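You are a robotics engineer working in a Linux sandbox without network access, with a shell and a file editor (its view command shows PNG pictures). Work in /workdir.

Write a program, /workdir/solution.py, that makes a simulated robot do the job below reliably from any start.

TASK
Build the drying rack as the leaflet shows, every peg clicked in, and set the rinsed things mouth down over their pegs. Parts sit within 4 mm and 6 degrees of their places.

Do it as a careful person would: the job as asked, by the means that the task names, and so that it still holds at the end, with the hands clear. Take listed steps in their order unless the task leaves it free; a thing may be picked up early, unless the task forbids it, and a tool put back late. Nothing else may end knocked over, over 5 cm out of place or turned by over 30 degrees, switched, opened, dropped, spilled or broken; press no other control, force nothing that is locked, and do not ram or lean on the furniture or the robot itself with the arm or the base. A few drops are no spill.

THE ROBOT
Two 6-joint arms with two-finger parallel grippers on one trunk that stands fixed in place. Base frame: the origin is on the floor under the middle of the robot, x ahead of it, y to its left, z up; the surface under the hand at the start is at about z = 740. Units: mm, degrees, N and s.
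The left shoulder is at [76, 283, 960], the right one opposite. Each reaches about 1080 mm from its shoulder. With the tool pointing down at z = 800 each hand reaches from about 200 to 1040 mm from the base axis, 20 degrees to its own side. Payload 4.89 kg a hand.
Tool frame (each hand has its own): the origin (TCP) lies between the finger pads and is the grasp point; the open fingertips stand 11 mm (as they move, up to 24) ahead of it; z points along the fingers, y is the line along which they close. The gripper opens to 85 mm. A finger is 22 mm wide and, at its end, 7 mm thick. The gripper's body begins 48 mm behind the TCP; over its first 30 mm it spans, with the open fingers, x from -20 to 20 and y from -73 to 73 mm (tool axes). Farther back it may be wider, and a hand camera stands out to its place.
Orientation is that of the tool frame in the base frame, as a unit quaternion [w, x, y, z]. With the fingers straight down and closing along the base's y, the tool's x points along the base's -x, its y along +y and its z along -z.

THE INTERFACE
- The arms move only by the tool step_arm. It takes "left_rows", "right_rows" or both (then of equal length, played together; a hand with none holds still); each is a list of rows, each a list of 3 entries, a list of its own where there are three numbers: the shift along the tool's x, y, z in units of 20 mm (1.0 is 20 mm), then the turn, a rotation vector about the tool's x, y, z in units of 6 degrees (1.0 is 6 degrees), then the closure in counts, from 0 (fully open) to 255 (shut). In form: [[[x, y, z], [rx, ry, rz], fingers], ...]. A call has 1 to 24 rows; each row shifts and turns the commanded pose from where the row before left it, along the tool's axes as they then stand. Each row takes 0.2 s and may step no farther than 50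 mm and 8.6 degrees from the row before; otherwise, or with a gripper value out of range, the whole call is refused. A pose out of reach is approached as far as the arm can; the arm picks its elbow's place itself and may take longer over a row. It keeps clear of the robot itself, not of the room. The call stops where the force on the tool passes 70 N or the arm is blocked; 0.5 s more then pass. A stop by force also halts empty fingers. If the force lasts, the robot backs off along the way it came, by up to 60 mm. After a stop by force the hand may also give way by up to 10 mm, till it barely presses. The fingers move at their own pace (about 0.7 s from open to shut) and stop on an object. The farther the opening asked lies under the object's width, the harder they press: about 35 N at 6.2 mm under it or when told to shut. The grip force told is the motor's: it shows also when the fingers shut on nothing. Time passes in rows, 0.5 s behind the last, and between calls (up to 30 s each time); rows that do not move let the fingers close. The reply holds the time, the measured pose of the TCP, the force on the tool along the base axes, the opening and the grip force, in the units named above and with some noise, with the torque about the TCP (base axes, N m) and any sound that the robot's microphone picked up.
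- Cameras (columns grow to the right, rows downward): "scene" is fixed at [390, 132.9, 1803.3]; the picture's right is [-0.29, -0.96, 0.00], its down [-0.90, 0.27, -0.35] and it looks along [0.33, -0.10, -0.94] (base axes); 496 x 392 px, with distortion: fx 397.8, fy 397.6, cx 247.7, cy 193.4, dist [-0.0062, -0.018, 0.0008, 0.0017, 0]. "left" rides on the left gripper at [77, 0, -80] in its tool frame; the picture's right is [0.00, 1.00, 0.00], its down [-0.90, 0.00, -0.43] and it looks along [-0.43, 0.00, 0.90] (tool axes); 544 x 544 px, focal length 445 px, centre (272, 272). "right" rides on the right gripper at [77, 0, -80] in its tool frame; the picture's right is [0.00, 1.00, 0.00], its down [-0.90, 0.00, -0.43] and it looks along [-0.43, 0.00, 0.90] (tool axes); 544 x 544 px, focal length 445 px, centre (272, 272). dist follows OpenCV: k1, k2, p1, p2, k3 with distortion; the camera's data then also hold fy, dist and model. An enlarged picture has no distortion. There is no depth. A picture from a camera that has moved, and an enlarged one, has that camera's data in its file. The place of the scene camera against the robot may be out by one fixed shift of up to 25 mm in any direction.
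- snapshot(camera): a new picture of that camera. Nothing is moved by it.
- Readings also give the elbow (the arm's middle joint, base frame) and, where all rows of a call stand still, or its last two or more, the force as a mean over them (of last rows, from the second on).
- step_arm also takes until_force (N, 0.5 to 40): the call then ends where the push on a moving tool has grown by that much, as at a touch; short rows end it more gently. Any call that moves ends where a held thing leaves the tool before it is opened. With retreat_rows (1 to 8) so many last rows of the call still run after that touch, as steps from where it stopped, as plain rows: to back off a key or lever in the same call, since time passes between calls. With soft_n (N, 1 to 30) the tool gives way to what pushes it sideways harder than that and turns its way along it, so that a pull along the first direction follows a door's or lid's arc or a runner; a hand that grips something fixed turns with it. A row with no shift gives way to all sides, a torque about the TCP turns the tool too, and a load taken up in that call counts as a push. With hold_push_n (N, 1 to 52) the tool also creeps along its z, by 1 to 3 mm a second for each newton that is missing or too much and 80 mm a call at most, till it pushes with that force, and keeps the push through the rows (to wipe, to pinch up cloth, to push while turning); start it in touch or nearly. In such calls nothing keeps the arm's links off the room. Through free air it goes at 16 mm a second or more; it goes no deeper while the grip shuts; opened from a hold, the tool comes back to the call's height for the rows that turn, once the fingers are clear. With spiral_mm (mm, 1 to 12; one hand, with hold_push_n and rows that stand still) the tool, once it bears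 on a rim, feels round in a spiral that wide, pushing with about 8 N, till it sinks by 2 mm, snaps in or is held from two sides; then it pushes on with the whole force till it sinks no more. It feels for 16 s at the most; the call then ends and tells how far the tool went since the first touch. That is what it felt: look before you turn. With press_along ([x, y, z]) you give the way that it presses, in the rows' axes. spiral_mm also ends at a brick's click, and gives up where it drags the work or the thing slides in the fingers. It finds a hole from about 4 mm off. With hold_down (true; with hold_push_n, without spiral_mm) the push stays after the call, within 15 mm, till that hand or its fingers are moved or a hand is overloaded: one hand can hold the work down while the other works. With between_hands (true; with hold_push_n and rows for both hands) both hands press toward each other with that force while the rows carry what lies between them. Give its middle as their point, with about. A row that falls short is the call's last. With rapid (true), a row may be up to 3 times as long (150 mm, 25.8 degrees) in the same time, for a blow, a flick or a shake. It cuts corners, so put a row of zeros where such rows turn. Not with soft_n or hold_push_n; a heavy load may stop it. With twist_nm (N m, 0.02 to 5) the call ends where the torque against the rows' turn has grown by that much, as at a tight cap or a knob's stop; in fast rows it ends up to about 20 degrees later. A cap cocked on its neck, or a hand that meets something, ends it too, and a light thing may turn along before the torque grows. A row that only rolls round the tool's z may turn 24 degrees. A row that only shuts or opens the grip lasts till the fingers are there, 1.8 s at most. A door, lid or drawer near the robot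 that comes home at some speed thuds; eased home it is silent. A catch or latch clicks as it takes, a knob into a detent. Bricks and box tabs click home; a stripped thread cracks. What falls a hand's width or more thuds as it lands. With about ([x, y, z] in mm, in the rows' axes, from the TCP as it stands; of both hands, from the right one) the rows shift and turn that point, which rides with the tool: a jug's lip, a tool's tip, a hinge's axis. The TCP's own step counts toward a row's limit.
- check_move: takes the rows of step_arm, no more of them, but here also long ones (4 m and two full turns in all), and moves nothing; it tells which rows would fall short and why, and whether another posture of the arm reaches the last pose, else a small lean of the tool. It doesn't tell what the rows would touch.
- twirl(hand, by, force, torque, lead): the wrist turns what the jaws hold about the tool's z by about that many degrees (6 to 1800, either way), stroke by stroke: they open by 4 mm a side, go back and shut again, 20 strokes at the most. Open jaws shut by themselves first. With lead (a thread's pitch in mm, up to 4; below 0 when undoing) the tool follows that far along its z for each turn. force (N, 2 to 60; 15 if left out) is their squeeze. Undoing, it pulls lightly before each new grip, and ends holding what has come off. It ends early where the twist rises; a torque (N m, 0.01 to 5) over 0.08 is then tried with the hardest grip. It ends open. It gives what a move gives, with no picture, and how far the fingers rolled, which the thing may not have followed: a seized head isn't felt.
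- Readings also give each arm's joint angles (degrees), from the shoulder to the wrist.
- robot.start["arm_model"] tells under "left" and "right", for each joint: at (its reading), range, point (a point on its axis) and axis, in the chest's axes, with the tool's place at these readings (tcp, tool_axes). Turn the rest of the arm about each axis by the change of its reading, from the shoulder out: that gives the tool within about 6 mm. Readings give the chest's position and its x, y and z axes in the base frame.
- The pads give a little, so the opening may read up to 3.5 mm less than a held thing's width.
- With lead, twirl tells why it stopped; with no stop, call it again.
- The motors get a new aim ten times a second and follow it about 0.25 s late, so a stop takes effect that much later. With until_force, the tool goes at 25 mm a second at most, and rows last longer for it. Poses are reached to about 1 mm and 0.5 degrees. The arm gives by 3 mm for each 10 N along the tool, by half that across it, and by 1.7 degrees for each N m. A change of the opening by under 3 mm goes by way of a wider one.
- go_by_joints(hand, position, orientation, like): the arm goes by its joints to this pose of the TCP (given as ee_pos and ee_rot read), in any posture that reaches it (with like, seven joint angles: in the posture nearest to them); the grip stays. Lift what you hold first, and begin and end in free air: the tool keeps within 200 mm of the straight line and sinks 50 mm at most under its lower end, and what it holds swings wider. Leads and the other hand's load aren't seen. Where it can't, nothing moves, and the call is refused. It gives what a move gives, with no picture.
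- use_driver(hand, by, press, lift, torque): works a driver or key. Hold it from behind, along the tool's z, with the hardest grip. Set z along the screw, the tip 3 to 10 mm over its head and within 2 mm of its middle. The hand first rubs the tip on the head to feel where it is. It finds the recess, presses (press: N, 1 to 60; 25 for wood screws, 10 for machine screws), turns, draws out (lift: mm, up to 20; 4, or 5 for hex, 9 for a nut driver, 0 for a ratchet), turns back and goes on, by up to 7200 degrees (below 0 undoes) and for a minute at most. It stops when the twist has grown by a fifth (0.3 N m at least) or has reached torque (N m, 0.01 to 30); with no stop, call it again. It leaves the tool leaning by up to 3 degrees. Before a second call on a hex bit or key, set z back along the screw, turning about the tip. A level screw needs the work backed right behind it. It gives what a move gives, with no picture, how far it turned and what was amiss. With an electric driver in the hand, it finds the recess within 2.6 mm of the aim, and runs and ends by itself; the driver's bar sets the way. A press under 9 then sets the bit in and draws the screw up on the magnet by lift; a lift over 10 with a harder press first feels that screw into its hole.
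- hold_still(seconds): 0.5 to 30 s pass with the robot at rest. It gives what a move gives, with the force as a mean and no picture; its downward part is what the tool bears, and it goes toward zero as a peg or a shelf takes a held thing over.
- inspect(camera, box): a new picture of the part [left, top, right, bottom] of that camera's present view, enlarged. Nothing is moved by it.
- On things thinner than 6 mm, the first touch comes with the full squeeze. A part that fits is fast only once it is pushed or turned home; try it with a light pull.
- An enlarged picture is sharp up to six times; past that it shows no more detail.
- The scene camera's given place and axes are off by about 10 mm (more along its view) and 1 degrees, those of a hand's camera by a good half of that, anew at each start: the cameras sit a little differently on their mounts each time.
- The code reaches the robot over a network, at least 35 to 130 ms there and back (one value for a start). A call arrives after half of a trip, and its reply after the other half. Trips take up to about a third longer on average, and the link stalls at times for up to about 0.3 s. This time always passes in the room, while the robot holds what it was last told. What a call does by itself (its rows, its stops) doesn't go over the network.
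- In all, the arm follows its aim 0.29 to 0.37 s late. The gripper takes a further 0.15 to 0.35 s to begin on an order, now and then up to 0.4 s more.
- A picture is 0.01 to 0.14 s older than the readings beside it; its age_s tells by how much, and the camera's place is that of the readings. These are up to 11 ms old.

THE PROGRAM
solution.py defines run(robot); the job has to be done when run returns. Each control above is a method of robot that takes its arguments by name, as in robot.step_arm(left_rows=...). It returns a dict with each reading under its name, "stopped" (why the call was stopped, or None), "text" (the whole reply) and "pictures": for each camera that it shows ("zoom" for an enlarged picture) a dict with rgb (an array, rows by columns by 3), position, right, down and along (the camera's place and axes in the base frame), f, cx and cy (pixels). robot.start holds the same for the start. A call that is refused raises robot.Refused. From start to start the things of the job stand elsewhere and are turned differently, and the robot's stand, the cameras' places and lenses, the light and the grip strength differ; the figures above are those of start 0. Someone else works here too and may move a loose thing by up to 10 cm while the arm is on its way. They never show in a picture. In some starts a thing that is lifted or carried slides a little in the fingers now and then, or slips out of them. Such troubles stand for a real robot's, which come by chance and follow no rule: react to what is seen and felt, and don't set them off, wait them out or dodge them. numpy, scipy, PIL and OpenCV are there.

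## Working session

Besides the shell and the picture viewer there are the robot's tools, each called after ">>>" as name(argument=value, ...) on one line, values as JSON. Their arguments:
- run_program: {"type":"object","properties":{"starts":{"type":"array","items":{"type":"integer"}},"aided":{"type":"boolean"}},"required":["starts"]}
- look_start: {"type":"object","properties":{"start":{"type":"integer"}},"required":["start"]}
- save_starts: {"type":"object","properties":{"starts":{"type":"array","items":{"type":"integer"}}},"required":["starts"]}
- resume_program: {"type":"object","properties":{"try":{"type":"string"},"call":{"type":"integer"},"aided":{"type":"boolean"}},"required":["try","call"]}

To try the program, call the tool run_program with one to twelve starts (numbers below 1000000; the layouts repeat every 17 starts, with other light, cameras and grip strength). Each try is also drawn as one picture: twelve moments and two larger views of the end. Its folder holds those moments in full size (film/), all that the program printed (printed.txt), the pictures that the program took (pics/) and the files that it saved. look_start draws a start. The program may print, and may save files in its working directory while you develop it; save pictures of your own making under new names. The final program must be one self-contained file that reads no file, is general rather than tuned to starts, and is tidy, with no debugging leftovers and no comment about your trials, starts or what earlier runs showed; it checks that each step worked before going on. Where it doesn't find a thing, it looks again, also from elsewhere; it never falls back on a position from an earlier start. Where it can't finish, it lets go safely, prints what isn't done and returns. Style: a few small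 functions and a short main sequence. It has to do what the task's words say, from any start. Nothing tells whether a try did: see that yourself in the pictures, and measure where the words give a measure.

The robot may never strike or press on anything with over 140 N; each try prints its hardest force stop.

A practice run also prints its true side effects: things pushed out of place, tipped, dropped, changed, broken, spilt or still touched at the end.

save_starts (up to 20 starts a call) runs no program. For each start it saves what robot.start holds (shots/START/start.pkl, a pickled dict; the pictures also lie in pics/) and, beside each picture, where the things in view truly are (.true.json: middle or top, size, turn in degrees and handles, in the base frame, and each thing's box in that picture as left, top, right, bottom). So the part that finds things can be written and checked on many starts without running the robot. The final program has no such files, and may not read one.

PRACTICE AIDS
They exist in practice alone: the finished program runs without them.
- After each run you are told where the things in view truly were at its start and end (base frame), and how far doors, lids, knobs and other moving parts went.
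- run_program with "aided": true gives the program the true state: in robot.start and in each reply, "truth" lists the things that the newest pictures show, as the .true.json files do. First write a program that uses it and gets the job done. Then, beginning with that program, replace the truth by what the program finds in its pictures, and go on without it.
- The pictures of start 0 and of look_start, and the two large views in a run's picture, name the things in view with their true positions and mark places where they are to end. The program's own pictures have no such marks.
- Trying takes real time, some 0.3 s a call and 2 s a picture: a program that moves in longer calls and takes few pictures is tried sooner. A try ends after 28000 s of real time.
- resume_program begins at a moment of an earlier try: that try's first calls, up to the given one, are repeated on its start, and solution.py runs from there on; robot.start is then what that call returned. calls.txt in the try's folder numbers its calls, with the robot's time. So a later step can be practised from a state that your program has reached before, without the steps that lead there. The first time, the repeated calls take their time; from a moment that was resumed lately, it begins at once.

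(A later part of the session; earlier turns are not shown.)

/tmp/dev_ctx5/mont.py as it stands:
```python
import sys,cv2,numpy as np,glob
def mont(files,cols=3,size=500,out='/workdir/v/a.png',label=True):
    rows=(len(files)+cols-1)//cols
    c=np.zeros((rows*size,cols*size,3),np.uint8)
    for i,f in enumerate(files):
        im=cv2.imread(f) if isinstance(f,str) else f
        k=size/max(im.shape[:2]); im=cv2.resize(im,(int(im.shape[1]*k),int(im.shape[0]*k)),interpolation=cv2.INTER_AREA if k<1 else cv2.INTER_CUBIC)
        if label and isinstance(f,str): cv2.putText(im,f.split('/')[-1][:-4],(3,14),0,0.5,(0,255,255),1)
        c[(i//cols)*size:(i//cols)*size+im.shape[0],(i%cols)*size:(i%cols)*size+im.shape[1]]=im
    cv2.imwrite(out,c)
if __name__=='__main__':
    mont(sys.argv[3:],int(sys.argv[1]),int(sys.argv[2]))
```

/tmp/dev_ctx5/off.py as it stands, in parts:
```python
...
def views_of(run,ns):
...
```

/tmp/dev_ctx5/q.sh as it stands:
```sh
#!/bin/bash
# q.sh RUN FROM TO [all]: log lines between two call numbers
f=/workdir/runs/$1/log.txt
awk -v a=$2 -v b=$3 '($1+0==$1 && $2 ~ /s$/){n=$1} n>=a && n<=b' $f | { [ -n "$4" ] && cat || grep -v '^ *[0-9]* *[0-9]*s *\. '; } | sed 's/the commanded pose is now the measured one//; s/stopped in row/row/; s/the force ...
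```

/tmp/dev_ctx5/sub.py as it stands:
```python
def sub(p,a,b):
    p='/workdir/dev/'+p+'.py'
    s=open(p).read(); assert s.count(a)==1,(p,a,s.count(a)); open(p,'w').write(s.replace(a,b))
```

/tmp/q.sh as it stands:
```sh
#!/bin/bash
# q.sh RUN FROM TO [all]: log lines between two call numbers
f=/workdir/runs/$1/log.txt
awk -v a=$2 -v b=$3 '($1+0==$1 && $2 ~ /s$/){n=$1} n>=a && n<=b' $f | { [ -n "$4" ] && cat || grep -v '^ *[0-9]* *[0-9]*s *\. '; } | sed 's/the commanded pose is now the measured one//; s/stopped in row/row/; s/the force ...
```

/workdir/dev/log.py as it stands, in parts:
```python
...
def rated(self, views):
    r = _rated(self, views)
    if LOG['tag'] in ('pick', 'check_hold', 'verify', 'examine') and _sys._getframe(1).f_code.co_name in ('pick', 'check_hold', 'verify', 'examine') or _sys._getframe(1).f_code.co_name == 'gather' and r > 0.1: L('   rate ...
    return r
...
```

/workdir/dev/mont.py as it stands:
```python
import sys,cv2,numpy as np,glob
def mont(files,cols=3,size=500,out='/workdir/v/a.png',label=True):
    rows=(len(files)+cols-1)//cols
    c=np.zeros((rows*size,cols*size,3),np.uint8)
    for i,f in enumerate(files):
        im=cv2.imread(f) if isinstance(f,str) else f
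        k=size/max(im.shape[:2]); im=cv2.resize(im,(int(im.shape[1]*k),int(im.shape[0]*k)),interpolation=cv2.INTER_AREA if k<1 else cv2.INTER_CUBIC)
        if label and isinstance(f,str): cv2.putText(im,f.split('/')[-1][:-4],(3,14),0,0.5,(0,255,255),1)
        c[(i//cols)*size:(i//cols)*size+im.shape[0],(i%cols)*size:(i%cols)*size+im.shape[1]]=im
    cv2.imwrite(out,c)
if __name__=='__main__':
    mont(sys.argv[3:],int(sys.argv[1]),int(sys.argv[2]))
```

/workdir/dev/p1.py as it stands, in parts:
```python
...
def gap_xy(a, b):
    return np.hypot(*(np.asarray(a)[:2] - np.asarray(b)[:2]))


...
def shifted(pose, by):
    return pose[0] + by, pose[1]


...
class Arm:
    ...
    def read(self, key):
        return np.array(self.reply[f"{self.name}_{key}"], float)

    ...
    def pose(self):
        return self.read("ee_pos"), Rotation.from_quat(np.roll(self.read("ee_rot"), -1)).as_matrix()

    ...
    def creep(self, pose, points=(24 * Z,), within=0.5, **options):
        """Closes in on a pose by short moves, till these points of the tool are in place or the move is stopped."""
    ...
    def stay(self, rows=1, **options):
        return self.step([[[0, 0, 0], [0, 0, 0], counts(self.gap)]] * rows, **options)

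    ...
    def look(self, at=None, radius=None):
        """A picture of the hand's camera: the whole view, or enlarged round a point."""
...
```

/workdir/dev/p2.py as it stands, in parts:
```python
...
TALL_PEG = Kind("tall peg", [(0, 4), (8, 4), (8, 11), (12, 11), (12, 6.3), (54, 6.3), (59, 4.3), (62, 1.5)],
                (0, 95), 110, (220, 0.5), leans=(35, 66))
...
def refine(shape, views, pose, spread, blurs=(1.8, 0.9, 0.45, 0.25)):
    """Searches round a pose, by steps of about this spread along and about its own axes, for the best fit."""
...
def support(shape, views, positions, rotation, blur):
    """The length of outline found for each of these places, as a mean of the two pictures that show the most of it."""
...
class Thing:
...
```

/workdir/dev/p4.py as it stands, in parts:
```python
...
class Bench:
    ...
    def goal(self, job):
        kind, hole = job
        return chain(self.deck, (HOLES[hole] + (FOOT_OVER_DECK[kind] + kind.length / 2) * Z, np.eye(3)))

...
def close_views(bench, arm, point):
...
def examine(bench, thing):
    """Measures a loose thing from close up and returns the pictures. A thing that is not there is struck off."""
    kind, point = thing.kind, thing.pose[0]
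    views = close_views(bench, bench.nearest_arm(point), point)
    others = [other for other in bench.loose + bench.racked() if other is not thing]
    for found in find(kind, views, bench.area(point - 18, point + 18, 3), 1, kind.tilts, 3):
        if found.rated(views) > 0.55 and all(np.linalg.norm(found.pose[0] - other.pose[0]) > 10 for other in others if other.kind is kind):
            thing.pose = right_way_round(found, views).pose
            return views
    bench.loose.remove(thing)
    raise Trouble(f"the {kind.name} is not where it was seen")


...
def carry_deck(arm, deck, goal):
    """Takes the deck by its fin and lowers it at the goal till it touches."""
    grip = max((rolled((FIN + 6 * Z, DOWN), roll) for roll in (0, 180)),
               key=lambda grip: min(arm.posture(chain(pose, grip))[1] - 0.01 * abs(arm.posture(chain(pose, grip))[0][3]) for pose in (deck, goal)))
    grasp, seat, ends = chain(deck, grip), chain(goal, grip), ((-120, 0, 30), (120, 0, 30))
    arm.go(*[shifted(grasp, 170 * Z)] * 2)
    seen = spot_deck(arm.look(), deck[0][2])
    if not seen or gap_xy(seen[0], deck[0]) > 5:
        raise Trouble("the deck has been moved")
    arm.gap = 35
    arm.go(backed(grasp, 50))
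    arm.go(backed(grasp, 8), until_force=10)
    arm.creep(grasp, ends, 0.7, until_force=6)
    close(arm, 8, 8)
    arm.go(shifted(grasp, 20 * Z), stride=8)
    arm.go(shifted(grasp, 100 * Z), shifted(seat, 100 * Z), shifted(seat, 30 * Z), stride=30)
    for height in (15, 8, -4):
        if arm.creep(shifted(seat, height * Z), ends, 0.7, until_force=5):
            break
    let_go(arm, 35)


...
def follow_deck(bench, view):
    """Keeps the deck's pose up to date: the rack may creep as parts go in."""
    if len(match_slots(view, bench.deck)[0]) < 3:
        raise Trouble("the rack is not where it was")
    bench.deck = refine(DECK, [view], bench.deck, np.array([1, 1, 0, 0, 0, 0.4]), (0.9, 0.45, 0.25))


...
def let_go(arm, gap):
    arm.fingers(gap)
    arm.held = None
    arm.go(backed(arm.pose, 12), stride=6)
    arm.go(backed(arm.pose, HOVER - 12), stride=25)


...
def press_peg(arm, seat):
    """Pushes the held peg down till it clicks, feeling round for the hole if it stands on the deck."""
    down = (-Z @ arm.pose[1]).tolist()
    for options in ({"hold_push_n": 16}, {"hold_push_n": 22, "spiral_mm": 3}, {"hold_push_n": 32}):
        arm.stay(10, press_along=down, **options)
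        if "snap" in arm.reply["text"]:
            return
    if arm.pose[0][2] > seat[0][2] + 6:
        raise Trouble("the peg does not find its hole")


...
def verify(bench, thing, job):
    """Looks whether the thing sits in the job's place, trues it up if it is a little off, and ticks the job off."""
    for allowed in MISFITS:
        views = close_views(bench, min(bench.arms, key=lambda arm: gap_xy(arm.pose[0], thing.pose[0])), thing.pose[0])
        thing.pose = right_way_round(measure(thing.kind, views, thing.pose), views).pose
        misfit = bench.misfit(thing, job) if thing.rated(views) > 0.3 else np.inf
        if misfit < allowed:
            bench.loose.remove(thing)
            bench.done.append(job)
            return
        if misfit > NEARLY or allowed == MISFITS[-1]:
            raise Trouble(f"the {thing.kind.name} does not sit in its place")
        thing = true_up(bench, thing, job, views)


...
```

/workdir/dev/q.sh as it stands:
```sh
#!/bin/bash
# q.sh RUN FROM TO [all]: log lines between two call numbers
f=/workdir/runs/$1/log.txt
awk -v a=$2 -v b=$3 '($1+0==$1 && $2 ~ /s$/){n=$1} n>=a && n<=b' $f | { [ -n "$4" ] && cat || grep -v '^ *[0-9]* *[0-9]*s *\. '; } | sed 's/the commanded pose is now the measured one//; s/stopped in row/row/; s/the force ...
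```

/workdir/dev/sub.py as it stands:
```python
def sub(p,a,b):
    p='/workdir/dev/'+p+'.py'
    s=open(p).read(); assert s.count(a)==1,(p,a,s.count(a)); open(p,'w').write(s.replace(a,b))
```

```bash
cd /workdir; W=200 dev/q.sh 027_start63 20 60 all | grep -v "^ *[0-9]* *[0-9]*s *\. [a-z]* [0-9][0-9] {} "; W=200 dev/q.sh 027_start63 60 170
```

```text
  20    40s      . left 6 {} [ 606.5 -136.3 1058.9] F [ 0.3 -0.1 -0.2] gap 85.3
  21    40s    = (array([ 664.4, -186.9,  740. ]), np.float64(89.8)) [([665.0, -188.0, 748.0], -90.0)] cpu 0.1
  21    40s   carry_deck 
  24    45s      . left 3 {} [545.6 159.4 841.5] F [0.7 0.5 0.3] gap 35.3
  25    48s      . left 1 {'until_force': 10} [544.1 159.6 798.3] F [-0.8  1.   0.5] gap 35.3
  26    49s      . left 1 {'until_force': 6} [544.6 158.6 789. ] F [-0.9  0.5 -0.3] gap 35.3
  27    50s      . left 1 {'until_force': 6} [545.  158.1 788.7] F [ 1.1  0.7 -0.3] gap 35.3
  28    52s      . left 1 {} [545.6 157.6 789.5] F [0.1 0.3 2.4] gap 8.0
  29    53s      . left 3 {} [546.  158.1 807.8] F [-0.5 -0.4 -1.8] gap 8.0
  31    60s      . left 3 {} [ 670.1 -185.9  817.9] F [-0.1  0.  -1.9] gap 8.0
  32    61s      . left 1 {'until_force': 5} [ 670.7 -186.6  809.1] F [ 0.7  1.1 -2. ] gap 8.0
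  33    62s      . left 1 {'until_force': 5} [ 670.9 -186.7  802.7] F [ 0.5 -0.4 -1.8] gap 8.0
  34    64s      . left 1 {'until_force': 5} [ 670.3 -187.6  802.7] F [ 0.3  0.2 -1.8] gap 8.0
  35    64s      . left 1 {'until_force': 5} [ 670.8 -186.8  803.1] F [-0.4  0.5 -2.2] gap 8.0
  36    66s      . left 1 {'until_force': 5} [ 670.5 -187.7  795.7] F [-0.1 -0.4 -1. ] gap 8.0
  37    67s      . left 1 {'until_force': 5} [ 671.  -186.5  796.1] F [-0.3  0.5 -2.2] gap 8.0
  38    68s      . left 1 {'until_force': 5} [ 669.6 -187.4  796.6] F [ 0.3 -0.5 -3. ] gap 8.0
  39    68s      . left 1 {'until_force': 5} [ 670.3 -186.1  795.7] F [-0.4  0.2 -2.6] gap 8.0
  40    70s      > left {'until_force': 5} [ 670.4 -185.8  791.8] F [ 0.6 -0.6 -1. ] gap 8.0 | row 1 (left hand): touch; the commanded pose now lies on the row's line, as far along as the tool got
  40    70s    let_go 
  41    71s       . left 1 {} [ 670.4 -185.8  791.9] F [ 0.5 -0.1  0.4] gap 35.3
  42    73s       . left 2 {} [ 670.5 -186.3  803.8] F [0.1 0.7 0. ] gap 35.3
  43    74s       . left 3 {} [ 669.7 -185.4  872.6] F [ 0.2 -0.6 -0.2] gap 35.3
  49    90s     . right 9 {} [ 665.8 -206.8  950. ] F [0.8 0.2 0.8] gap 85.2
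  52    97s     . right 3 {} [668.8 -27.5 928.4] F [ 1.4 -0.2 -0.7] gap 85.2
  54   100s     . right 8 {} [ 662.  -167.4  951.8] F [-0.4 -0.4  0.2] gap 85.2
  58   106s     . right 3 {} [ 666.6 -330.5 1039. ] F [ 0.3 -0.1 -0.5] gap 85.2
  58   106s   calibrate 
  58   106s    = right 6 lens [1.04, -4.44, -5.56, 0.65, 0.24, 0.63] deck [ 664.7 -183.9  763.2] yaw -90.1 tilt 1.5 | true [664.0, -185.0, 766.0] -90.0 1 cpu 0.5
  58   106s   !! seat_deck the deck does not sit in the tray
  58   106s  free_hands 
  59   111s  seat_deck 
  72   135s   calibrate 
  72   135s    = left 4 lens [-3.89, 1.19, -11.62, -0.35, 0.89, 0.1] deck [ 664.1 -184.8  762.8] yaw -90.0 tilt 1.5 | true [664.0, -185.0, 766.0] -90.0 1 cpu 0.4
  72   135s   sight_drip_tray 
  80   145s    = None [([665.0, -188.0, 748.0], -90.0)] cpu 0.1
  80   145s   carry_deck 
 103   178s      > left {'until_force': 5} [544.6 157.9 790. ] F [ 1.   0.1 -1.4] gap 7.9 | row 1 (left hand): touch; the commanded pose now lies on the row's line, as far along as the tool got
 103   178s    let_go 
 106   183s   !! seat_deck the drip tray does not show whole
 106   183s  free_hands 
 106   183s   let_go 
 110   194s  seat_deck 
 126   226s   calibrate 
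 126   226s    = left 6 lens [-2.98, 0.73, -11.91, -0.36, 0.7, 0.23] deck [549.6 157.4 761.3] yaw 77.3 tilt 0.4 | true [550.0, 157.0, 764.0] 77.0 4 cpu 0.6
 126   226s   sight_drip_tray 
 130   232s    = (array([ 665. , -187.1,  740. ]), np.float64(90.0)) [([665.0, -188.0, 748.0], -90.0)] cpu 0.1
 130   232s   carry_deck 
 145   258s      > left {'until_force': 5} [ 671.3 -187.4  788.7] F [ 0.3  0.3 -1.9] gap 8.1 | row 1 (left hand): touch; the commanded pose now lies on the row's line, as far along as the tool got
 145   258s    let_go 
 163   294s   calibrate 
 163   294s    = right 6 lens [0.74, -4.64, -5.59, 0.59, 0.26, 0.56] deck [ 665.5 -185.2  760.3] yaw -90.1 tilt 0.1 | true [665.0, -186.0, 763.0] -90.0 0 cpu 0.6
 163   294s persist survey ()
 163   294s  survey 
```

```bash
cd /workdir; W=200 dev/q.sh 027_start63 212 226 all | tail -22; W=200 dev/q.sh 027_start63 284 291 all | tail -12; grep -h "hold_push_n" runs/02[46]_*/log.txt | awk '{k=$6 $7; s=($0~/snap/)?"snap":"none"; c[k" "s]++} END{for(i in c) print i,c[i]}'; cat > /tmp/a2.py <<'E'
exec(open('dev/off.py').read())
V=views_of('027_start63',(225,291))
mont([v.raw[...,::-1].copy() for v in V],2,600)
E
python3 /tmp/a2.py
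```

```text
        bottle [ 967.9 -455.9  780. ] tilt 180
        cup [ 874.2 -468.   760.8] tilt 180
        fix [685.3 120.1 740. ] -100
        fix [ 686.7 -460.8  740. ] 102
        fix [ 811.  -186.9  740. ] -90 cpu 66.8
 217   392s persist install ('tall peg', 0)
 217   392s  examine tall peg [679.6  44.7 777.6]
 218   397s     . right 13 {} [ 430.2 -540.5 1046.7] F [ 0.1  0.2 -0.3] gap 85.2
 219   402s     . left 15 {} [587.8 101.4 929.6] F [ 0.2  0.  -0.5] gap 85.3
 221   407s     . left 20 {} [744.1 147.4 923.9] F [ 0.2 -0.5  0.4] gap 85.3
 222   407s      rated 0.88 tall peg [679.   44.7 775.3] tilt 0 err [-0.   0.7  0.3] ttilt 0
 222   407s   = tall peg [679.   44.7 775.3] tilt 0 err [-0.   0.7  0.3] ttilt 0 rated 0.88 cpu 1.1
 222   407s  plan 
 222   407s   = right w17 at [679.   44.7 807.5] tilt 0 gap 30.5 cost 0 -> right w18 at [709.9 -95.1 815.2] tilt 0 gap 30.5 cost 0 cpu 0.9
 222   407s  pick 
 223   413s     . left 19 {} [ 431.   541.7 1048.8] F [0.5 1.  0.3] gap 85.3
 224   418s     . right 17 {} [677.5  45.  889.5] F [ 0.8  0.5 -0.1] gap 30.3
 225   418s      rated 0.21 tall peg [679.   44.7 775.3] tilt 0 err [0.  0.7 0.3] ttilt 0
 225   418s   !! pick the tall peg has been moved
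 225   418s  free_hands 
 225   418s   let_go 
 226   420s      . right 1 {} [677.7  44.7 889.4] F [-0.1  0.4 -0.1] gap 44.2
 287   538s     . left 20 {} [742.4 148.2 923. ] F [ 0.8 -0.9  0. ] gap 85.3
 288   538s      rated 0.89 tall peg [678.9  44.6 775.3] tilt 0 err [-0.1  0.6  0.3] ttilt 0
 288   538s   = tall peg [678.9  44.6 775.3] tilt 0 err [-0.1  0.6  0.3] ttilt 0 rated 0.89 cpu 0.8
 288   538s  plan 
 288   538s   = right w17 at [678.9  44.6 807.5] tilt 0 gap 30.5 cost 0 -> right w18 at [709.8 -95.2 815.2] tilt 0 gap 30.5 cost 0 cpu 0.7
 288   538s  pick 
 289   544s     . left 19 {} [ 431.7  539.5 1051.3] F [0.4 0.1 0.3] gap 85.3
 290   550s     . right 17 {} [683.1  42.1 890. ] F [-0.5 -0.1  0.1] gap 31.2
 291   550s      rated 0.18 tall peg [678.9  44.6 775.3] tilt 0 err [-0.1  0.6  0.3] ttilt 0
 291   550s   !! pick the tall peg has been moved
 291   550s  free_hands 
 291   550s   let_go 
16}[576.6 snap 1
16}[659. snap 1
16}[677.3 snap 1
16}[660.1 snap 1
5,'spiral_mm': none 1
16}[659.2 snap 2
16}[661.1 snap 1
16}[759.1 snap 1
16}[575.5 snap 1
16}[660.9 snap 1
16}[650.3 snap 1
16}[576.5 snap 1
16}[626.7 snap 1
16}[625.9 snap 2
16}[707. snap 1
16}[711.4 snap 1
16}[709.5 snap 1
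16}[660.8 snap 1
16}[575.4 snap 1
16}[661.6 snap 1
16}[574.4 snap 1
16}[577.2 snap 1
16}[658.2 snap 1
16}[708.4 snap 1
16}[675. snap 2
16}[660.7 snap 1
16}[449.3 snap 1
16}[389.8 snap 1
16}[624.7 snap 1
16}[661.5 snap 1
16}[709.3 snap 1
16}[577.9 snap 1
16}[576.9 snap 1
16}[568.1 snap 1
16}[658.1 snap 1
16}[760.4 snap 1
16}[625.4 snap 1
16}[656.9 snap 1
16}[574.2 snap 1
16}[623.6 snap 1
16}[592.1 snap 1
16}[659.7 snap 1
16}[710.8 snap 1
16}[709.9 snap 1
16}[ snap 39
16}[756.8 snap 1
16}[758.6 snap 1
16}[657. snap 1
16}[575.8 snap 1
16}[577.6 snap 1
16}[757.6 snap 1
16}[675.7 snap 1
16}[658.6 snap 1
16}[511. snap 1
16}[710.9 snap 1
16}[575.1 snap 1
16}[659.6 snap 1
16}[709.1 snap 1
16}[573.9 snap 1
16}[578.5 snap 1
16}[662.9 snap 1
16}[574.9 snap 2
16}[662.2 snap 1
16}[711.6 snap 1
```

View /workdir/v/a.png

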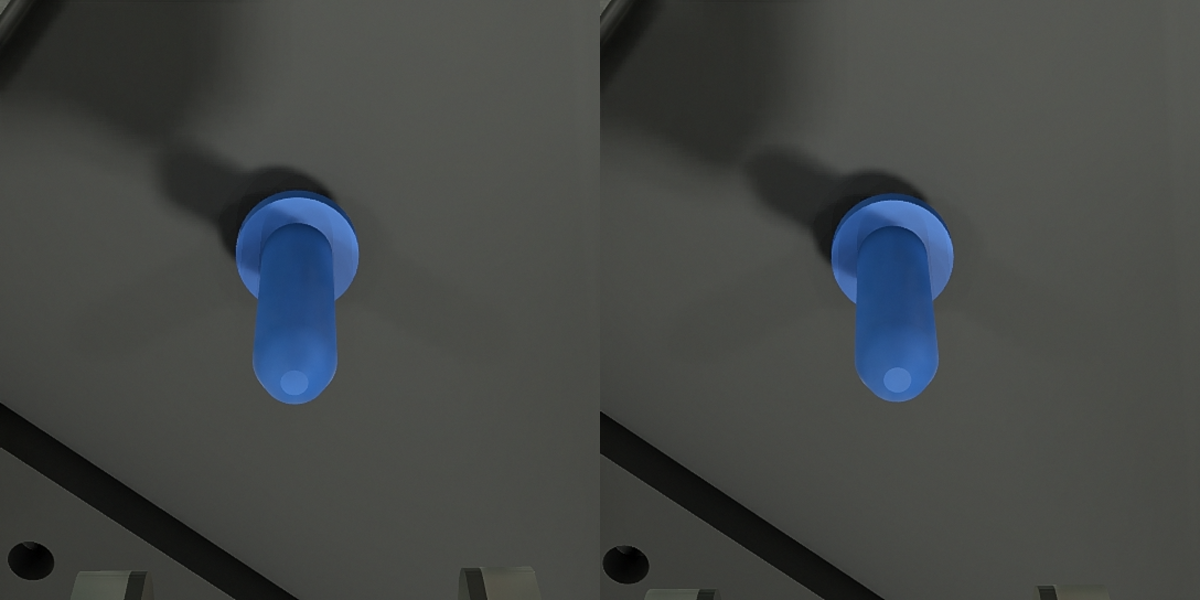

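```bash
cd /workdir; cat > /tmp/a3.py <<'E'
exec(open('dev/off.py').read())
for n in (225,291):
    v,=views_of('027_start63',(n,)); p=(np.array([679.,44.7,775.3]),np.eye(3))
    f=refine(TALL_PEG,[v],p,np.array([1,1,0,0,0,0]),(0.9,0.45,0.25))
    print(f[0]-p[0],Thing(TALL_PEG,f).rated([v,v]),Thing(TALL_PEG,p).rated([v,v]),[support(TALL_PEG,[v,v],p[0][None],p[1],b)/110 for b in (1,2)])
E
python3 /tmp/a3.py; for d in runs/02[467]_*; do grep -A4 " pick $" $d/log.txt | grep " rated" ; done | awk '{k=$5; if($4<0.55) print}' | cut -c1-120 | sort -k4 -n | head -30
```

```text
[1.25 0.06 0.  ] 0.604345703125 0.1958995819091797 [array([0.49]), array([0.69])]
[1.29 0.06 0.  ] 0.5833539095791903 0.18633807789195667 [array([0.47]), array([0.66])]
 291   550s      rated 0.18 tall peg [678.9  44.6 775.3] tilt 0 err [-0.1  0.6  0.3] ttilt 0
 225   418s      rated 0.21 tall peg [679.   44.7 775.3] tilt 0 err [0.  0.7 0.3] ttilt 0
 117   208s      rated 0.32 tall peg [678.8  43.5 775.7] tilt 0 err [-0.2 -0.5  0.7] ttilt 0
 295   526s      rated 0.32 short peg [783.2 369.3 752. ] tilt 95 err [ 0.2 -0.7  1. ] ttilt 95
 543  1014s        rated 0.32 bottle [ 711.  -232.4  804. ] tilt 0 err [ 0.  -0.4  0. ] ttilt 180
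 620  1116s      rated 0.35 pot [ 460.  -154.   758.2] tilt 180 err [-1.   0.   0.2] ttilt 0
 421   760s      rated 0.36 tall peg [679.1  44.5 775.4] tilt 0 err [0.1 0.5 0.4] ttilt 0
 143   243s      rated 0.39 tall peg [891.7 198.4 771.9] tilt 0 err [-0.3 -0.6  0.9] ttilt 0
 688  1345s      rated 0.39 pot [ 465.3 -107.7  758.1] tilt 180 err [ 0.3 -0.7  0.1] ttilt 0
 691  1282s        rated 0.43 pot [ 624.  -222.9  779. ] tilt 0 err [ 0.  -0.9  1. ] ttilt 180
 334   626s        rated 0.44 short peg [ 678.2 -167.   768.4] tilt 0 err [0.2 0.  0.4] ttilt 0
 655  1179s      rated 0.46 pot [ 464.4 -107.1  760.2] tilt 178 err [-0.6  0.9  2.2] ttilt 0
 755  1408s        rated 0.46 pot [ 579.8 -168.8  779.1] tilt 0 err [-0.2 -0.8  1.1] ttilt 180
 113   205s      rated 0.47 tall peg [770.2  29.4 771.7] tilt 0 err [-0.8  0.4  0.7] ttilt 0
 450   863s        rated 0.49 bottle [663.5 -59.8 804.3] tilt 0 err [-0.5 -0.8  0.3] ttilt 179
 968  1847s        rated 0.49 bottle [ 714.6 -208.3  804.2] tilt 0 err [-0.4  0.7  0.2] ttilt 178
 625  1174s      rated 0.51 pot [477.9 -87.6 757.8] tilt 180 err [-0.1  0.4 -0.2] ttilt 0
 765  1410s        rated 0.51 bottle [ 707.7 -232.2  803.6] tilt 0 err [-0.3 -0.2 -0.4] ttilt 180
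 116   205s      rated 0.52 tall peg [539.7  -4.  771.4] tilt 0 err [ 0.7 -1.   0.4] ttilt 0
 114   200s      rated 0.53 tall peg [515.3 133.6 775.4] tilt 0 err [-0.7  0.6  0.4] ttilt 0
 172   308s        rated 0.53 tall peg [ 708.3 -109.5  784.2] tilt 1 err [ 0.3 -0.5  1.2] ttilt 1
 357   650s      rated 0.53 short peg [743.8  46.2 774.8] tilt 0 err [-0.2 -0.8  0.8] ttilt 0
 740  1370s        rated 0.53 bottle [ 709.2 -172.9  803.4] tilt 0 err [ 0.2 -0.9 -0.6] ttilt 180
 847  1509s        rated 0.53 bottle [659.4 -57.1 803.3] tilt 0 err [ 0.4  0.9 -0.7] ttilt 180
 116   196s      rated 0.54 tall peg [661.9 107.8 775.8] tilt 0 err [-0.1 -0.2  0.8] ttilt 0
 141   244s      rated 0.54 tall peg [553.   93.7 783.4] tilt 0 err [0.  0.7 0.4] ttilt 0
 714  1321s        rated 0.54 bottle [708.4 -52.6 803.2] tilt 0 err [-0.6 -0.6 -0.8] ttilt 180
```

```bash
cd /workdir; python3 - <<'E'
exec(open('dev/sub.py').read())
sub('p4','''    bench.loose.remove(thing)
    if seen.rated([view, view]) < 0.3:
''','''    still_there = Thing(thing.kind, refine(thing.kind, [view], seen.pose, np.array([1, 1, 1, 0, 0, 0]), (0.9, 0.45)))
    bench.loose.remove(thing)
    if still_there.rated([view, view]) < 0.3:
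''')
sub('p4','''    for options in ({"hold_push_n": 16}, {"hold_push_n": 22, "spiral_mm": 3}, {"hold_push_n": 32}):
        arm.stay(10, press_along=down, **options)
        if "snap" in arm.reply["text"]:
            return
    if arm.pose[0][2] > seat[0][2] + 6:
''','''    for push in (16, 22, 26):
        search = {"spiral_mm": 3} if push == 22 and arm.pose[0][2] > seat[0][2] + 5 else {}
        arm.stay(10, hold_push_n=push, press_along=down, **search)
        if "snap" in arm.reply["text"]:
            return
    if arm.pose[0][2] > seat[0][2] + 5:
''')
sub('p4','''    for height in (15, 8, -4):
        if arm.creep(shifted(seat, height * Z), ends, 0.7, until_force=5):
            break
    let_go(arm, 35)
''','''    arm.creep(shifted(seat, 15 * Z), ends, 0.7, until_force=5)
    for aside in (0 * X, 2.5 * X, -2.5 * X, 2.5 * Y, -2.5 * Y):
        for height in (8, -4):
            arm.creep(shifted(seat, goal[1] @ aside + height * Z), ends, 0.7, until_force=5)
        if arm.pose[0][2] < seat[0][2] + 2.2:
            break
    let_go(arm, 35)
''')
sub('p4','''    """Takes the deck by its fin and lowers it at the goal till it touches."""''','''    """Takes the deck by its fin and lowers it at the goal; a little to one side or another if it stands on the tray's rim."""''')
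sub('p4','''        views = close_views(bench, min(bench.arms, key=lambda arm: gap_xy(arm.pose[0], thing.pose[0])), thing.pose[0])
''','''        arm = min(bench.arms, key=lambda arm: gap_xy(arm.pose[0], thing.pose[0]))
        views = close_views(bench, arm, thing.pose[0])
        with suppress(Trouble):
            follow_deck(bench, arm.look())
''')
E
grep -h -B3 "let_go" runs/02[467]_*/log.txt | grep -A0 "until_force': 5} .*gap [78]\.[0-9] | row" | cut -c1-100 | head -30; grep -h "calibrate" -A1 runs/02[467]_*/log.txt | grep "right 6" | sed 's/.*deck/deck/' | cut -c1-110
```

```text
deck [713.9 -87.9 760. ] yaw -90.1 tilt 0.0 | true [715.0, -88.0, 763.0] -90.0 0 cpu 0.6
deck [665.8 -39.1 760.1] yaw -89.8 tilt 0.0 | true [665.0, -39.0, 763.0] -90.0 0 cpu 0.5
deck [616.2 -88.4 760.2] yaw -90.1 tilt 0.1 | true [616.0, -87.0, 763.0] -90.0 0 cpu 0.4
deck [ 662.9 -188.1  760.1] yaw -90.0 tilt 0.1 | true [664.0, -189.0, 763.0] -90.0 0 cpu 0.5
deck [614.1  10.9 760. ] yaw -90.2 tilt 0.0 | true [614.0, 12.0, 763.0] -90.0 0 cpu 0.5
deck [ 567.3 -151.   759.5] yaw 10.8 tilt 0.0 | true [567.0, -151.0, 763.0] 11.0 0 cpu 0.5
deck [664.1 -36.3 759.9] yaw -90.3 tilt 0.0 | true [664.0, -37.0, 763.0] -90.0 0 cpu 0.5
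deck [614.6 -89.  759.9] yaw -90.3 tilt 0.0 | true [615.0, -88.0, 763.0] -90.0 0 cpu 0.5
deck [ 476.3 -133.1  759.6] yaw -2.0 tilt 0.0 | true [477.0, -133.0, 763.0] -2.0 0 cpu 0.5
deck [616.3  10.6 760.1] yaw -89.5 tilt 0.1 | true [616.0, 11.0, 763.0] -90.0 0 cpu 0.6
deck [615.2 -38.9 760. ] yaw -89.9 tilt 0.1 | true [615.0, -39.0, 763.0] -90.0 0 cpu 0.5
deck [613.  -87.7 760. ] yaw -90.4 tilt 0.1 | true [614.0, -88.0, 763.0] -90.0 0 cpu 0.4
deck [714.9 -38.2 760. ] yaw -90.0 tilt 0.0 | true [715.0, -38.0, 763.0] -90.0 0 cpu 0.5
deck [613.  -88.6 760. ] yaw -90.2 tilt 0.0 | true [614.0, -88.0, 763.0] -90.0 0 cpu 0.4
deck [663.3 -37.5 760. ] yaw -90.5 tilt 0.1 | true [664.0, -37.0, 763.0] -90.0 0 cpu 0.5
deck [614.9 -88.8 760.1] yaw -90.1 tilt 0.1 | true [616.0, -89.0, 763.0] -90.0 0 cpu 0.4
deck [714.8 -87.  760.3] yaw -90.1 tilt 0.0 | true [715.0, -87.0, 763.0] -90.0 0 cpu 0.5
deck [614.9  13.1 760.1] yaw -89.8 tilt 0.0 | true [615.0, 13.0, 763.0] -90.0 0 cpu 0.7
deck [ 663.3 -139.3  760.1] yaw -90.3 tilt 0.1 | true [664.0, -138.0, 763.0] -90.0 0 cpu 0.4
deck [614.7 -86.8 760.3] yaw -90.3 tilt 0.0 | true [614.0, -87.0, 763.0] -90.0 0 cpu 0.6
deck [614.3 -87.8 760. ] yaw -89.5 tilt 0.1 | true [615.0, -88.0, 763.0] -90.0 0 cpu 0.4
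deck [ 664.7 -183.9  763.2] yaw -90.1 tilt 1.5 | true [664.0, -185.0, 766.0] -90.0 1 cpu 0.5
deck [ 665.5 -185.2  760.3] yaw -90.1 tilt 0.1 | true [665.0, -186.0, 763.0] -90.0 0 cpu 0.6
```

```bash
cd /workdir; ls; cat mk.sh; wc -l dev/p*.py; ls runs | tail -20
```

```text
__pycache__
dev
mk.sh
pics
runs
shots
solution.py
start0
v
#!/bin/bash
# mk.sh: with logging; mk.sh clean; mk.sh resume RUNDIR CALL [python]; mk.sh extra 'python'
cd /workdir
cat dev/p[0-9].py > solution.py
[ "$1" = clean ] && exit
cat dev/log.py >> solution.py
if [ "$1" = resume ]; then
python3 - "$2" "$3" >> solution.py <<'PY'
import sys,pickle,base64
s=pickle.load(open(f'/workdir/runs/{sys.argv[1]}/log.pkl','rb'))['states'][int(sys.argv[2])]
print('import base64\nRESUME=_pk.loads(base64.b64decode(%r))'%base64.b64encode(pickle.dumps(s)))
PY
echo "$4" >> solution.py
fi
[ "$1" = extra ] && echo "$2" >> solution.py
python3 -m py_compile solution.py
  349 dev/p1.py
  331 dev/p2.py
  250 dev/p3.py
  466 dev/p4.py
 1396 total
024_start46
024_start47
024_start48
024_start49
025_start43
026_start37
026_start38
026_start39
026_start40
026_start42
026_start45
026_start50
026_start51
027_start52
027_start53
027_start56
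027_start58
027_start59
027_start61
027_start63
```

```bash
cd /workdir; cat dev/p1*.py
```

```text
"""Build the drying rack and set the rinsed things mouth down over its pegs.

Lengths are in mm and angles in degrees. A pose is a pair (position, rotation matrix) in the base frame.
"""
from contextlib import suppress
from dataclasses import dataclass
from functools import lru_cache
from itertools import combinations, pairwise, product

import cv2
import numpy as np
from scipy.optimize import least_squares
from scipy.spatial.transform import Rotation

X, Y, Z = np.eye(3)
TABLE = 740.0
OPEN = 86.5
DOWN = np.diag([-1.0, 1.0, -1.0])


class Trouble(Exception):
    """A step did not work out."""


# ---------------------------------------------------------------- geometry

def unit(v):
    return v / np.maximum(np.linalg.norm(v, axis=-1, keepdims=True), 1e-9)


def turn(axis, degrees=1.0):
    return Rotation.from_rotvec(np.asarray(axis, float) * degrees, degrees=True).as_matrix()


def angle(a, b):
    return np.degrees(np.arccos(np.clip(unit(a) @ unit(b), -1, 1)))


def gap_xy(a, b):
    return np.hypot(*(np.asarray(a)[:2] - np.asarray(b)[:2]))


def yaw_of(pose):
    return np.degrees(np.arctan2(pose[1][1, 0], pose[1][0, 0]))


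def frame(axis):
    """A rotation whose z is the axis and whose y is level."""
    y = np.cross(Z, axis)
    y = unit(y) if np.linalg.norm(y) > 1e-6 else Y
    return np.column_stack([np.cross(y, axis), y, axis])


def aligned(rotation, axis):
    """The rotation, tipped the shortest way to bring its z onto the axis."""
    return turn(unit(np.cross(rotation[:, 2], axis)), angle(rotation[:, 2], axis)) @ rotation


def place(pose, points):
    return pose[0] + np.asarray(points, float) @ pose[1].T


def chain(a, b):
    return place(a, b[0]), a[1] @ b[1]


def inverse(pose):
    return -pose[0] @ pose[1], pose[1].T


def shifted(pose, by):
    return pose[0] + by, pose[1]


def backed(pose, distance):
    return shifted(pose, -distance * pose[1][:, 2])


def rolled(pose, degrees):
    return pose[0], pose[1] @ turn(Z, degrees)


def nudged(pose, step):
    """The pose after a shift (step[:3]) and a turn (step[3:]) along its own axes."""
    return chain(pose, (step[:3], turn(step[3:])))


# ---------------------------------------------------------------- arms

UPPER_ARM, FOREARM, WRIST_OFFSET, WRIST_LINK, TOOL_LENGTH = 425, 392, 134, 100, 242
CAMERA = np.array([77, 0, -80.0]), np.column_stack([Y, (-0.903, 0, -0.43), (-0.43, 0, 0.903)])


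def counts(gap):
    return int(np.clip((OPEN - gap) / 0.342, 0, 255))


def tip_reach(gap):
    """How far the fingertips stand ahead of the TCP at this opening."""
    return np.interp(gap, [0, 11, 31, 52, 70, 85], [24, 24.3, 23.5, 20.5, 16.3, 11])


class Arm:
    """One arm: its kinematics, its camera's correction and the thing that it holds, in the tool's frame."""

    def __init__(self, robot, name):
        self.robot, self.name, self.side = robot, name, 1 if name == "left" else -1
        self.base = np.add(robot.start["chest position"], robot.start["arm_model"][name]["point"][0])
        self.reply, self.gap, self.held = robot.start, OPEN, None
        self.lens, self.balance = np.zeros(6), np.ones(3, np.float32)

    def read(self, key):
        return np.array(self.reply[f"{self.name}_{key}"], float)

    @property
    def pose(self):
        return self.read("ee_pos"), Rotation.from_quat(np.roll(self.read("ee_rot"), -1)).as_matrix()

    @property
    def grips(self):
        """Whether something keeps the fingers from closing as far as they were told to."""
        return self.read("finger_gap") > self.gap + 2 and self.read("finger_force") > 3

    def bearing(self, point):
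        return np.degrees(np.arctan2(point[1] - self.base[1], point[0] - self.base[0]))

    def posture(self, pose):
        """Heading, pitch, swing and roll of the wrist; the room to the nearest joint limit; the places of the wrist's joints."""
        along = pose[1][:, 2]
        v = pose[0] - TOOL_LENGTH * along - self.base
        heading = np.arctan2(v[1], v[0]) + self.side * np.arcsin(min(1, WRIST_OFFSET / np.hypot(v[0], v[1])))
        c, s = np.cos(heading), np.sin(heading)
        ahead, aside = along[0] * c + along[1] * s, along[1] * c - along[0] * s
        pitch = np.arctan2(-ahead, -along[2])
        link = np.array([c * np.cos(pitch), s * np.cos(pitch), -np.sin(pitch)])
        out, up = v[0] * c + v[1] * s - WRIST_LINK * np.cos(pitch), v[2] - WRIST_LINK * link[2]
        span = (out ** 2 + up ** 2 - UPPER_ARM ** 2 - FOREARM ** 2) / (2 * UPPER_ARM * FOREARM)
        elbow = np.arccos(min(max(span, -1), 1))
        shoulder = np.arctan2(out, up) - np.arctan2(FOREARM * np.sin(elbow), UPPER_ARM + FOREARM * np.cos(elbow))
        roll = np.arctan2(-link @ pose[1][:, 1], -link @ pose[1][:, 0])
        wrist = np.degrees([heading, pitch, np.arcsin(min(max(aside, -1), 1)), roll])
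        elbow, bend = np.degrees([elbow, shoulder + elbow - pitch])
        margin = min(elbow - 14, 150 - elbow, bend + 55, 262 - bend, 72 - abs(wrist[2]), 172 - abs(wrist[3]))
        return wrist, margin, self.base + [v, v - WRIST_LINK * link, (out * c, out * s, up)]

    def path(self, waypoints, stride):
        """Poses on straight lines through the waypoints, the wrist's joints turning evenly."""
        poses = []
        for start, end in pairwise(waypoints):
            a, b = self.posture(start)[0], self.posture(end)[0]
            n = int(max(np.linalg.norm(end[0] - start[0]) / stride, np.abs(b - a).sum() / 8.2)) + 1
            poses += [(start[0] + (end[0] - start[0]) * t, orientation(a + (b - a) * t)) for t in np.arange(1, n + 1) / n]
        return poses

    def move(self, *waypoints, stride=45.0, **options):
        """Runs through the waypoints. Returns why the move stopped early, if it did."""
        poses = self.path((self.pose, *waypoints), stride)
        for i in range(0, len(poses), 24):
            steps = [chain(inverse(a), b) for a, b in zip([poses[i - 1] if i else self.pose] + poses[i:], poses[i:i + 24])]
            rows = [[(shift / 20).tolist(), (Rotation.from_matrix(rotation).as_rotvec(degrees=True) / 6).tolist(), counts(self.gap)]
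                    for shift, rotation in steps]
            if stopped := self.step(rows, **options):
                return stopped
        return None

    def step(self, rows, **options):
        try:
            self.reply = self.robot.step_arm(**{f"{self.name}_rows": rows}, **options)
        except self.robot.Refused as refusal:
            raise Trouble(refusal) from refusal
        return self.reply["stopped"] or ("out of reach" if "out of reach" in self.reply["text"] else None)

    def go(self, *waypoints, **options):
        """A move that has to get to its end."""
        if stopped := self.move(*waypoints, **options):
            raise Trouble(stopped)

    def creep(self, pose, points=(24 * Z,), within=0.5, **options):
        """Closes in on a pose by short moves, till these points of the tool are in place or the move is stopped."""
        for _ in range(4 + int(np.linalg.norm(pose[0] - self.pose[0]) / 9)):
            way = pose[0] - self.pose[0]
            if np.linalg.norm((place(pose, points) - place(self.pose, points)) * (1, 1, 0.5), axis=1).max() < within:
                break
            if stopped := self.move((self.pose[0] + unit(way) * min(9, np.linalg.norm(way)), pose[1]), **options):
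                return stopped
        return None

    def stay(self, rows=1, **options):
        return self.step([[[0, 0, 0], [0, 0, 0], counts(self.gap)]] * rows, **options)

    def fingers(self, gap):
        """Sets the opening and returns the one reached."""
        self.gap = gap
        self.stay()
        return float(self.read("finger_gap"))

    def look(self, at=None, radius=None):
        """A picture of the hand's camera: the whole view, or enlarged round a point."""
        if at is None:
            return View(self.robot.snapshot(camera=self.name)["pictures"][self.name], self)
        x, y, depth = place(inverse(nudged(chain(self.pose, CAMERA), self.lens)), at)
        half = int(np.clip(445 * radius / depth, 46, 272))
        u, v = np.clip(272 + 445 * np.array([x, y]) / depth, half, 544 - half).astype(int).tolist()
        return View(self.robot.inspect(camera=self.name, box=[u - half, v - half, u + half, v + half])["pictures"]["zoom"], self)

    def viewpoint(self, target, distance, yaw=0, lean=0, swing=0, across=0, down=0):
        """The tool pose from which the camera sees the target, or a point beside it, in the middle of its view."""
        rotation = orientation([self.bearing(target) + self.side * yaw, lean, self.side * swing, 0])
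        return target - rotation @ place(CAMERA, (-self.side * across, -down, distance)), rotation


def orientation(wrist):
    heading, pitch, swing, roll = wrist
    return Rotation.from_euler("ZYX", [heading, pitch, swing], degrees=True).as_matrix() @ turn(Z, roll) @ DOWN


# ---------------------------------------------------------------- pictures

class View:
    """A picture of a hand's camera, with the camera's place as corrected."""

    def __init__(self, picture, arm):
        self.raw, self.balance, self.size = picture["rgb"], arm.balance, np.array(picture["rgb"].shape[1::-1])
        self.f, self.centre = picture["f"], np.array([picture["cx"], picture["cy"]]) - 0.5
        axes = np.column_stack([picture["right"], picture["down"], picture["along"]])
        self.stated = np.array(picture["position"], float), Rotation.from_matrix(axes).as_matrix()
        self.pose = nudged(self.stated, arm.lens)

    @property
    def rgb(self):
        return cv2.GaussianBlur(np.float32(self.raw), (0, 0), 0.6) * self.balance

    @property
    def gray(self):
        return self.rgb @ np.full(3, 1 / 3, np.float32) + 1

    def pixels(self, points, pose=None):
        position, axes = pose or self.pose
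        local = (points - position) @ axes
        return self.centre + self.f * local[..., :2] / np.maximum(local[..., 2:], 1)

    def shows(self, points):
        pixels = self.pixels(points)
        return np.all((pixels > 2) & (pixels < self.size - 3), axis=-1)

    def sample(self, image, points):
        """The values of an image of this view at these points; 0 where they do not show."""
        u, v = np.clip(self.pixels(points), 0, self.size - 1).astype(int).T
        return (image[v, u].T * self.shows(points)).T

    def rays(self, pixels):
        flat = (np.asarray(pixels, float) - self.centre) / self.f
        return unit(np.concatenate([flat, np.ones_like(flat[..., :1])], axis=-1) @ self.pose[1].T)

    def on_level(self, pixels, z):
        rays = self.rays(pixels)
        return self.pose[0] + rays * (z - self.pose[0][2]) / np.minimum(rays[..., 2:], -1e-3)

    def scale(self, point):
        """Pixels for one mm at this point."""
        return self.f / max((point - self.pose[0]) @ self.pose[1][:, 2], 1)


def blobs(mask, least=6):
    """The pixel coordinates of each connected patch."""
    count, labels, stats, _ = cv2.connectedComponentsWithStats(mask.astype(np.uint8))
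    for i in range(1, count):
        left, top, width, height, area = stats[i]
        if area >= least:
            yield np.argwhere(labels[top:top + height, left:left + width] == i)[:, ::-1] + [left, top]


# ---------------------------------------------------------------- the deck

DECK_TOP = TABLE + 20
SLOTS = np.array([(side * (40 + 12 * i), 7, 0) for side in (-1, 1) for i in range(7)], float)
HOLES = np.array([(-90, 44, 0), (-30, 44, 0), (30, 44, 0), (90, 44, 0), (-80, -40, 0), (0, -40, 0), (80, -40, 0)], float)
FIN = np.array([0, 6, 22.0])


def deck_marks(view, z):
    """The pixels of the middles of dark slots and of round holes in a pale surface at this height."""
    gray, size = view.gray, int(14 * view.f / (view.pose[0][2] - z)) | 1
    paper = cv2.morphologyEx(gray, cv2.MORPH_CLOSE, np.ones((size, size), np.uint8))
    ink = 1 - gray / paper
    slots, holes = [], []
    for pixels in blobs((ink > 0.3) & (paper > 70)):
        if pixels.min() < 2 or np.any(pixels > view.size - 3):
            continue
        points = view.on_level(pixels, z)
        narrow, long = np.sqrt(12 * np.abs(np.linalg.eigvalsh(np.cov(points[:, :2].T))))
        middle = view.pixels(np.average(points, axis=0, weights=ink[pixels[:, 1], pixels[:, 0]]))
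        if 22.5 < long < 30 and 1.5 < narrow < 5.5:
            slots.append(middle)
        elif 4 < narrow and long < 10:
            holes.append(middle)
    return np.reshape(slots, (-1, 2)), np.reshape(holes, (-1, 2))


def distances(a, b):
    return np.linalg.norm(a[:, None] - b[None], axis=2)


def spot_deck(view, z=DECK_TOP):
    """The rough pose of the deck from its slots and holes in one picture, or None."""
    marks = deck_marks(view, z)
    best, pose = 0, None
    if len(marks[0]) < 6 or len(marks[1]) < 2:
        return None
    for level in z + np.arange(-12, 13, 4):
        slots, holes = (view.on_level(pixels, level) for pixels in marks)
        for i, j in np.argwhere(abs(distances(slots, slots) - 48) < 1.5):
            rotation = turn(Z, np.degrees(np.arctan2(*(slots[j] - slots[i])[1::-1])))
            for slot in SLOTS:
                guess = slots[i] - rotation @ slot, rotation
                slot_hits = np.clip(1.1 - distances(place(guess, SLOTS), slots).min(axis=1) / 5, 0, 1).sum()
                hole_hits = np.clip(1.5 - distances(place(guess, HOLES), holes).min(axis=1) / 6, 0, 1).sum()
                if slot_hits > 5 and hole_hits > 1.5 and slot_hits + hole_hits > best:
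                    best, pose = slot_hits + hole_hits, guess
    return pose


def match_slots(view, deck):
    """The slots that show near where this deck pose has them: their deck coordinates and pixels."""
    pixels = deck_marks(view, deck[0][2])[0]
    apart = distances(view.on_level(pixels, deck[0][2]), place(deck, SLOTS))
    near = apart.min(axis=1) < 4
    return SLOTS[apart.argmin(axis=1)[near]], pixels[near]


def calibrate(arm, views):
    """Corrects the place and the colours of the arm's camera from several pictures of the deck. Returns the deck's pose."""
    seen = [(view, deck) for view in views if (deck := spot_deck(view))]
    if len(seen) < 4:
        raise Trouble("the deck shows in too few pictures")
    matches = [(view, *match_slots(view, deck)) for view, deck in seen]

    def misses(x):
        deck = nudged(seen[0][1], x[6:])
        parts = [(view.pixels(place(deck, slots), nudged(view.stated, x[:6])) - pixels).ravel() for view, slots, pixels in matches]
        return np.concatenate(parts + [x[:3] / 100, x[3:6] / 10, x[9:10]])

    fit = least_squares(misses, least_squares(misses, np.zeros(12)).x, loss="cauchy", f_scale=0.5)
    if np.median(abs(fit.fun)) > 0.6:
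        raise Trouble("the pictures of the deck disagree")
    beside = [view.sample(view.rgb, place(deck, SLOTS - 25 * Y)) for view, deck in seen]
    white = np.median(unit(np.vstack(beside)), axis=0)
    arm.lens, arm.balance = fit.x[:6], arm.balance / white * white.mean()
    return nudged(seen[0][1], fit.x[6:])
```

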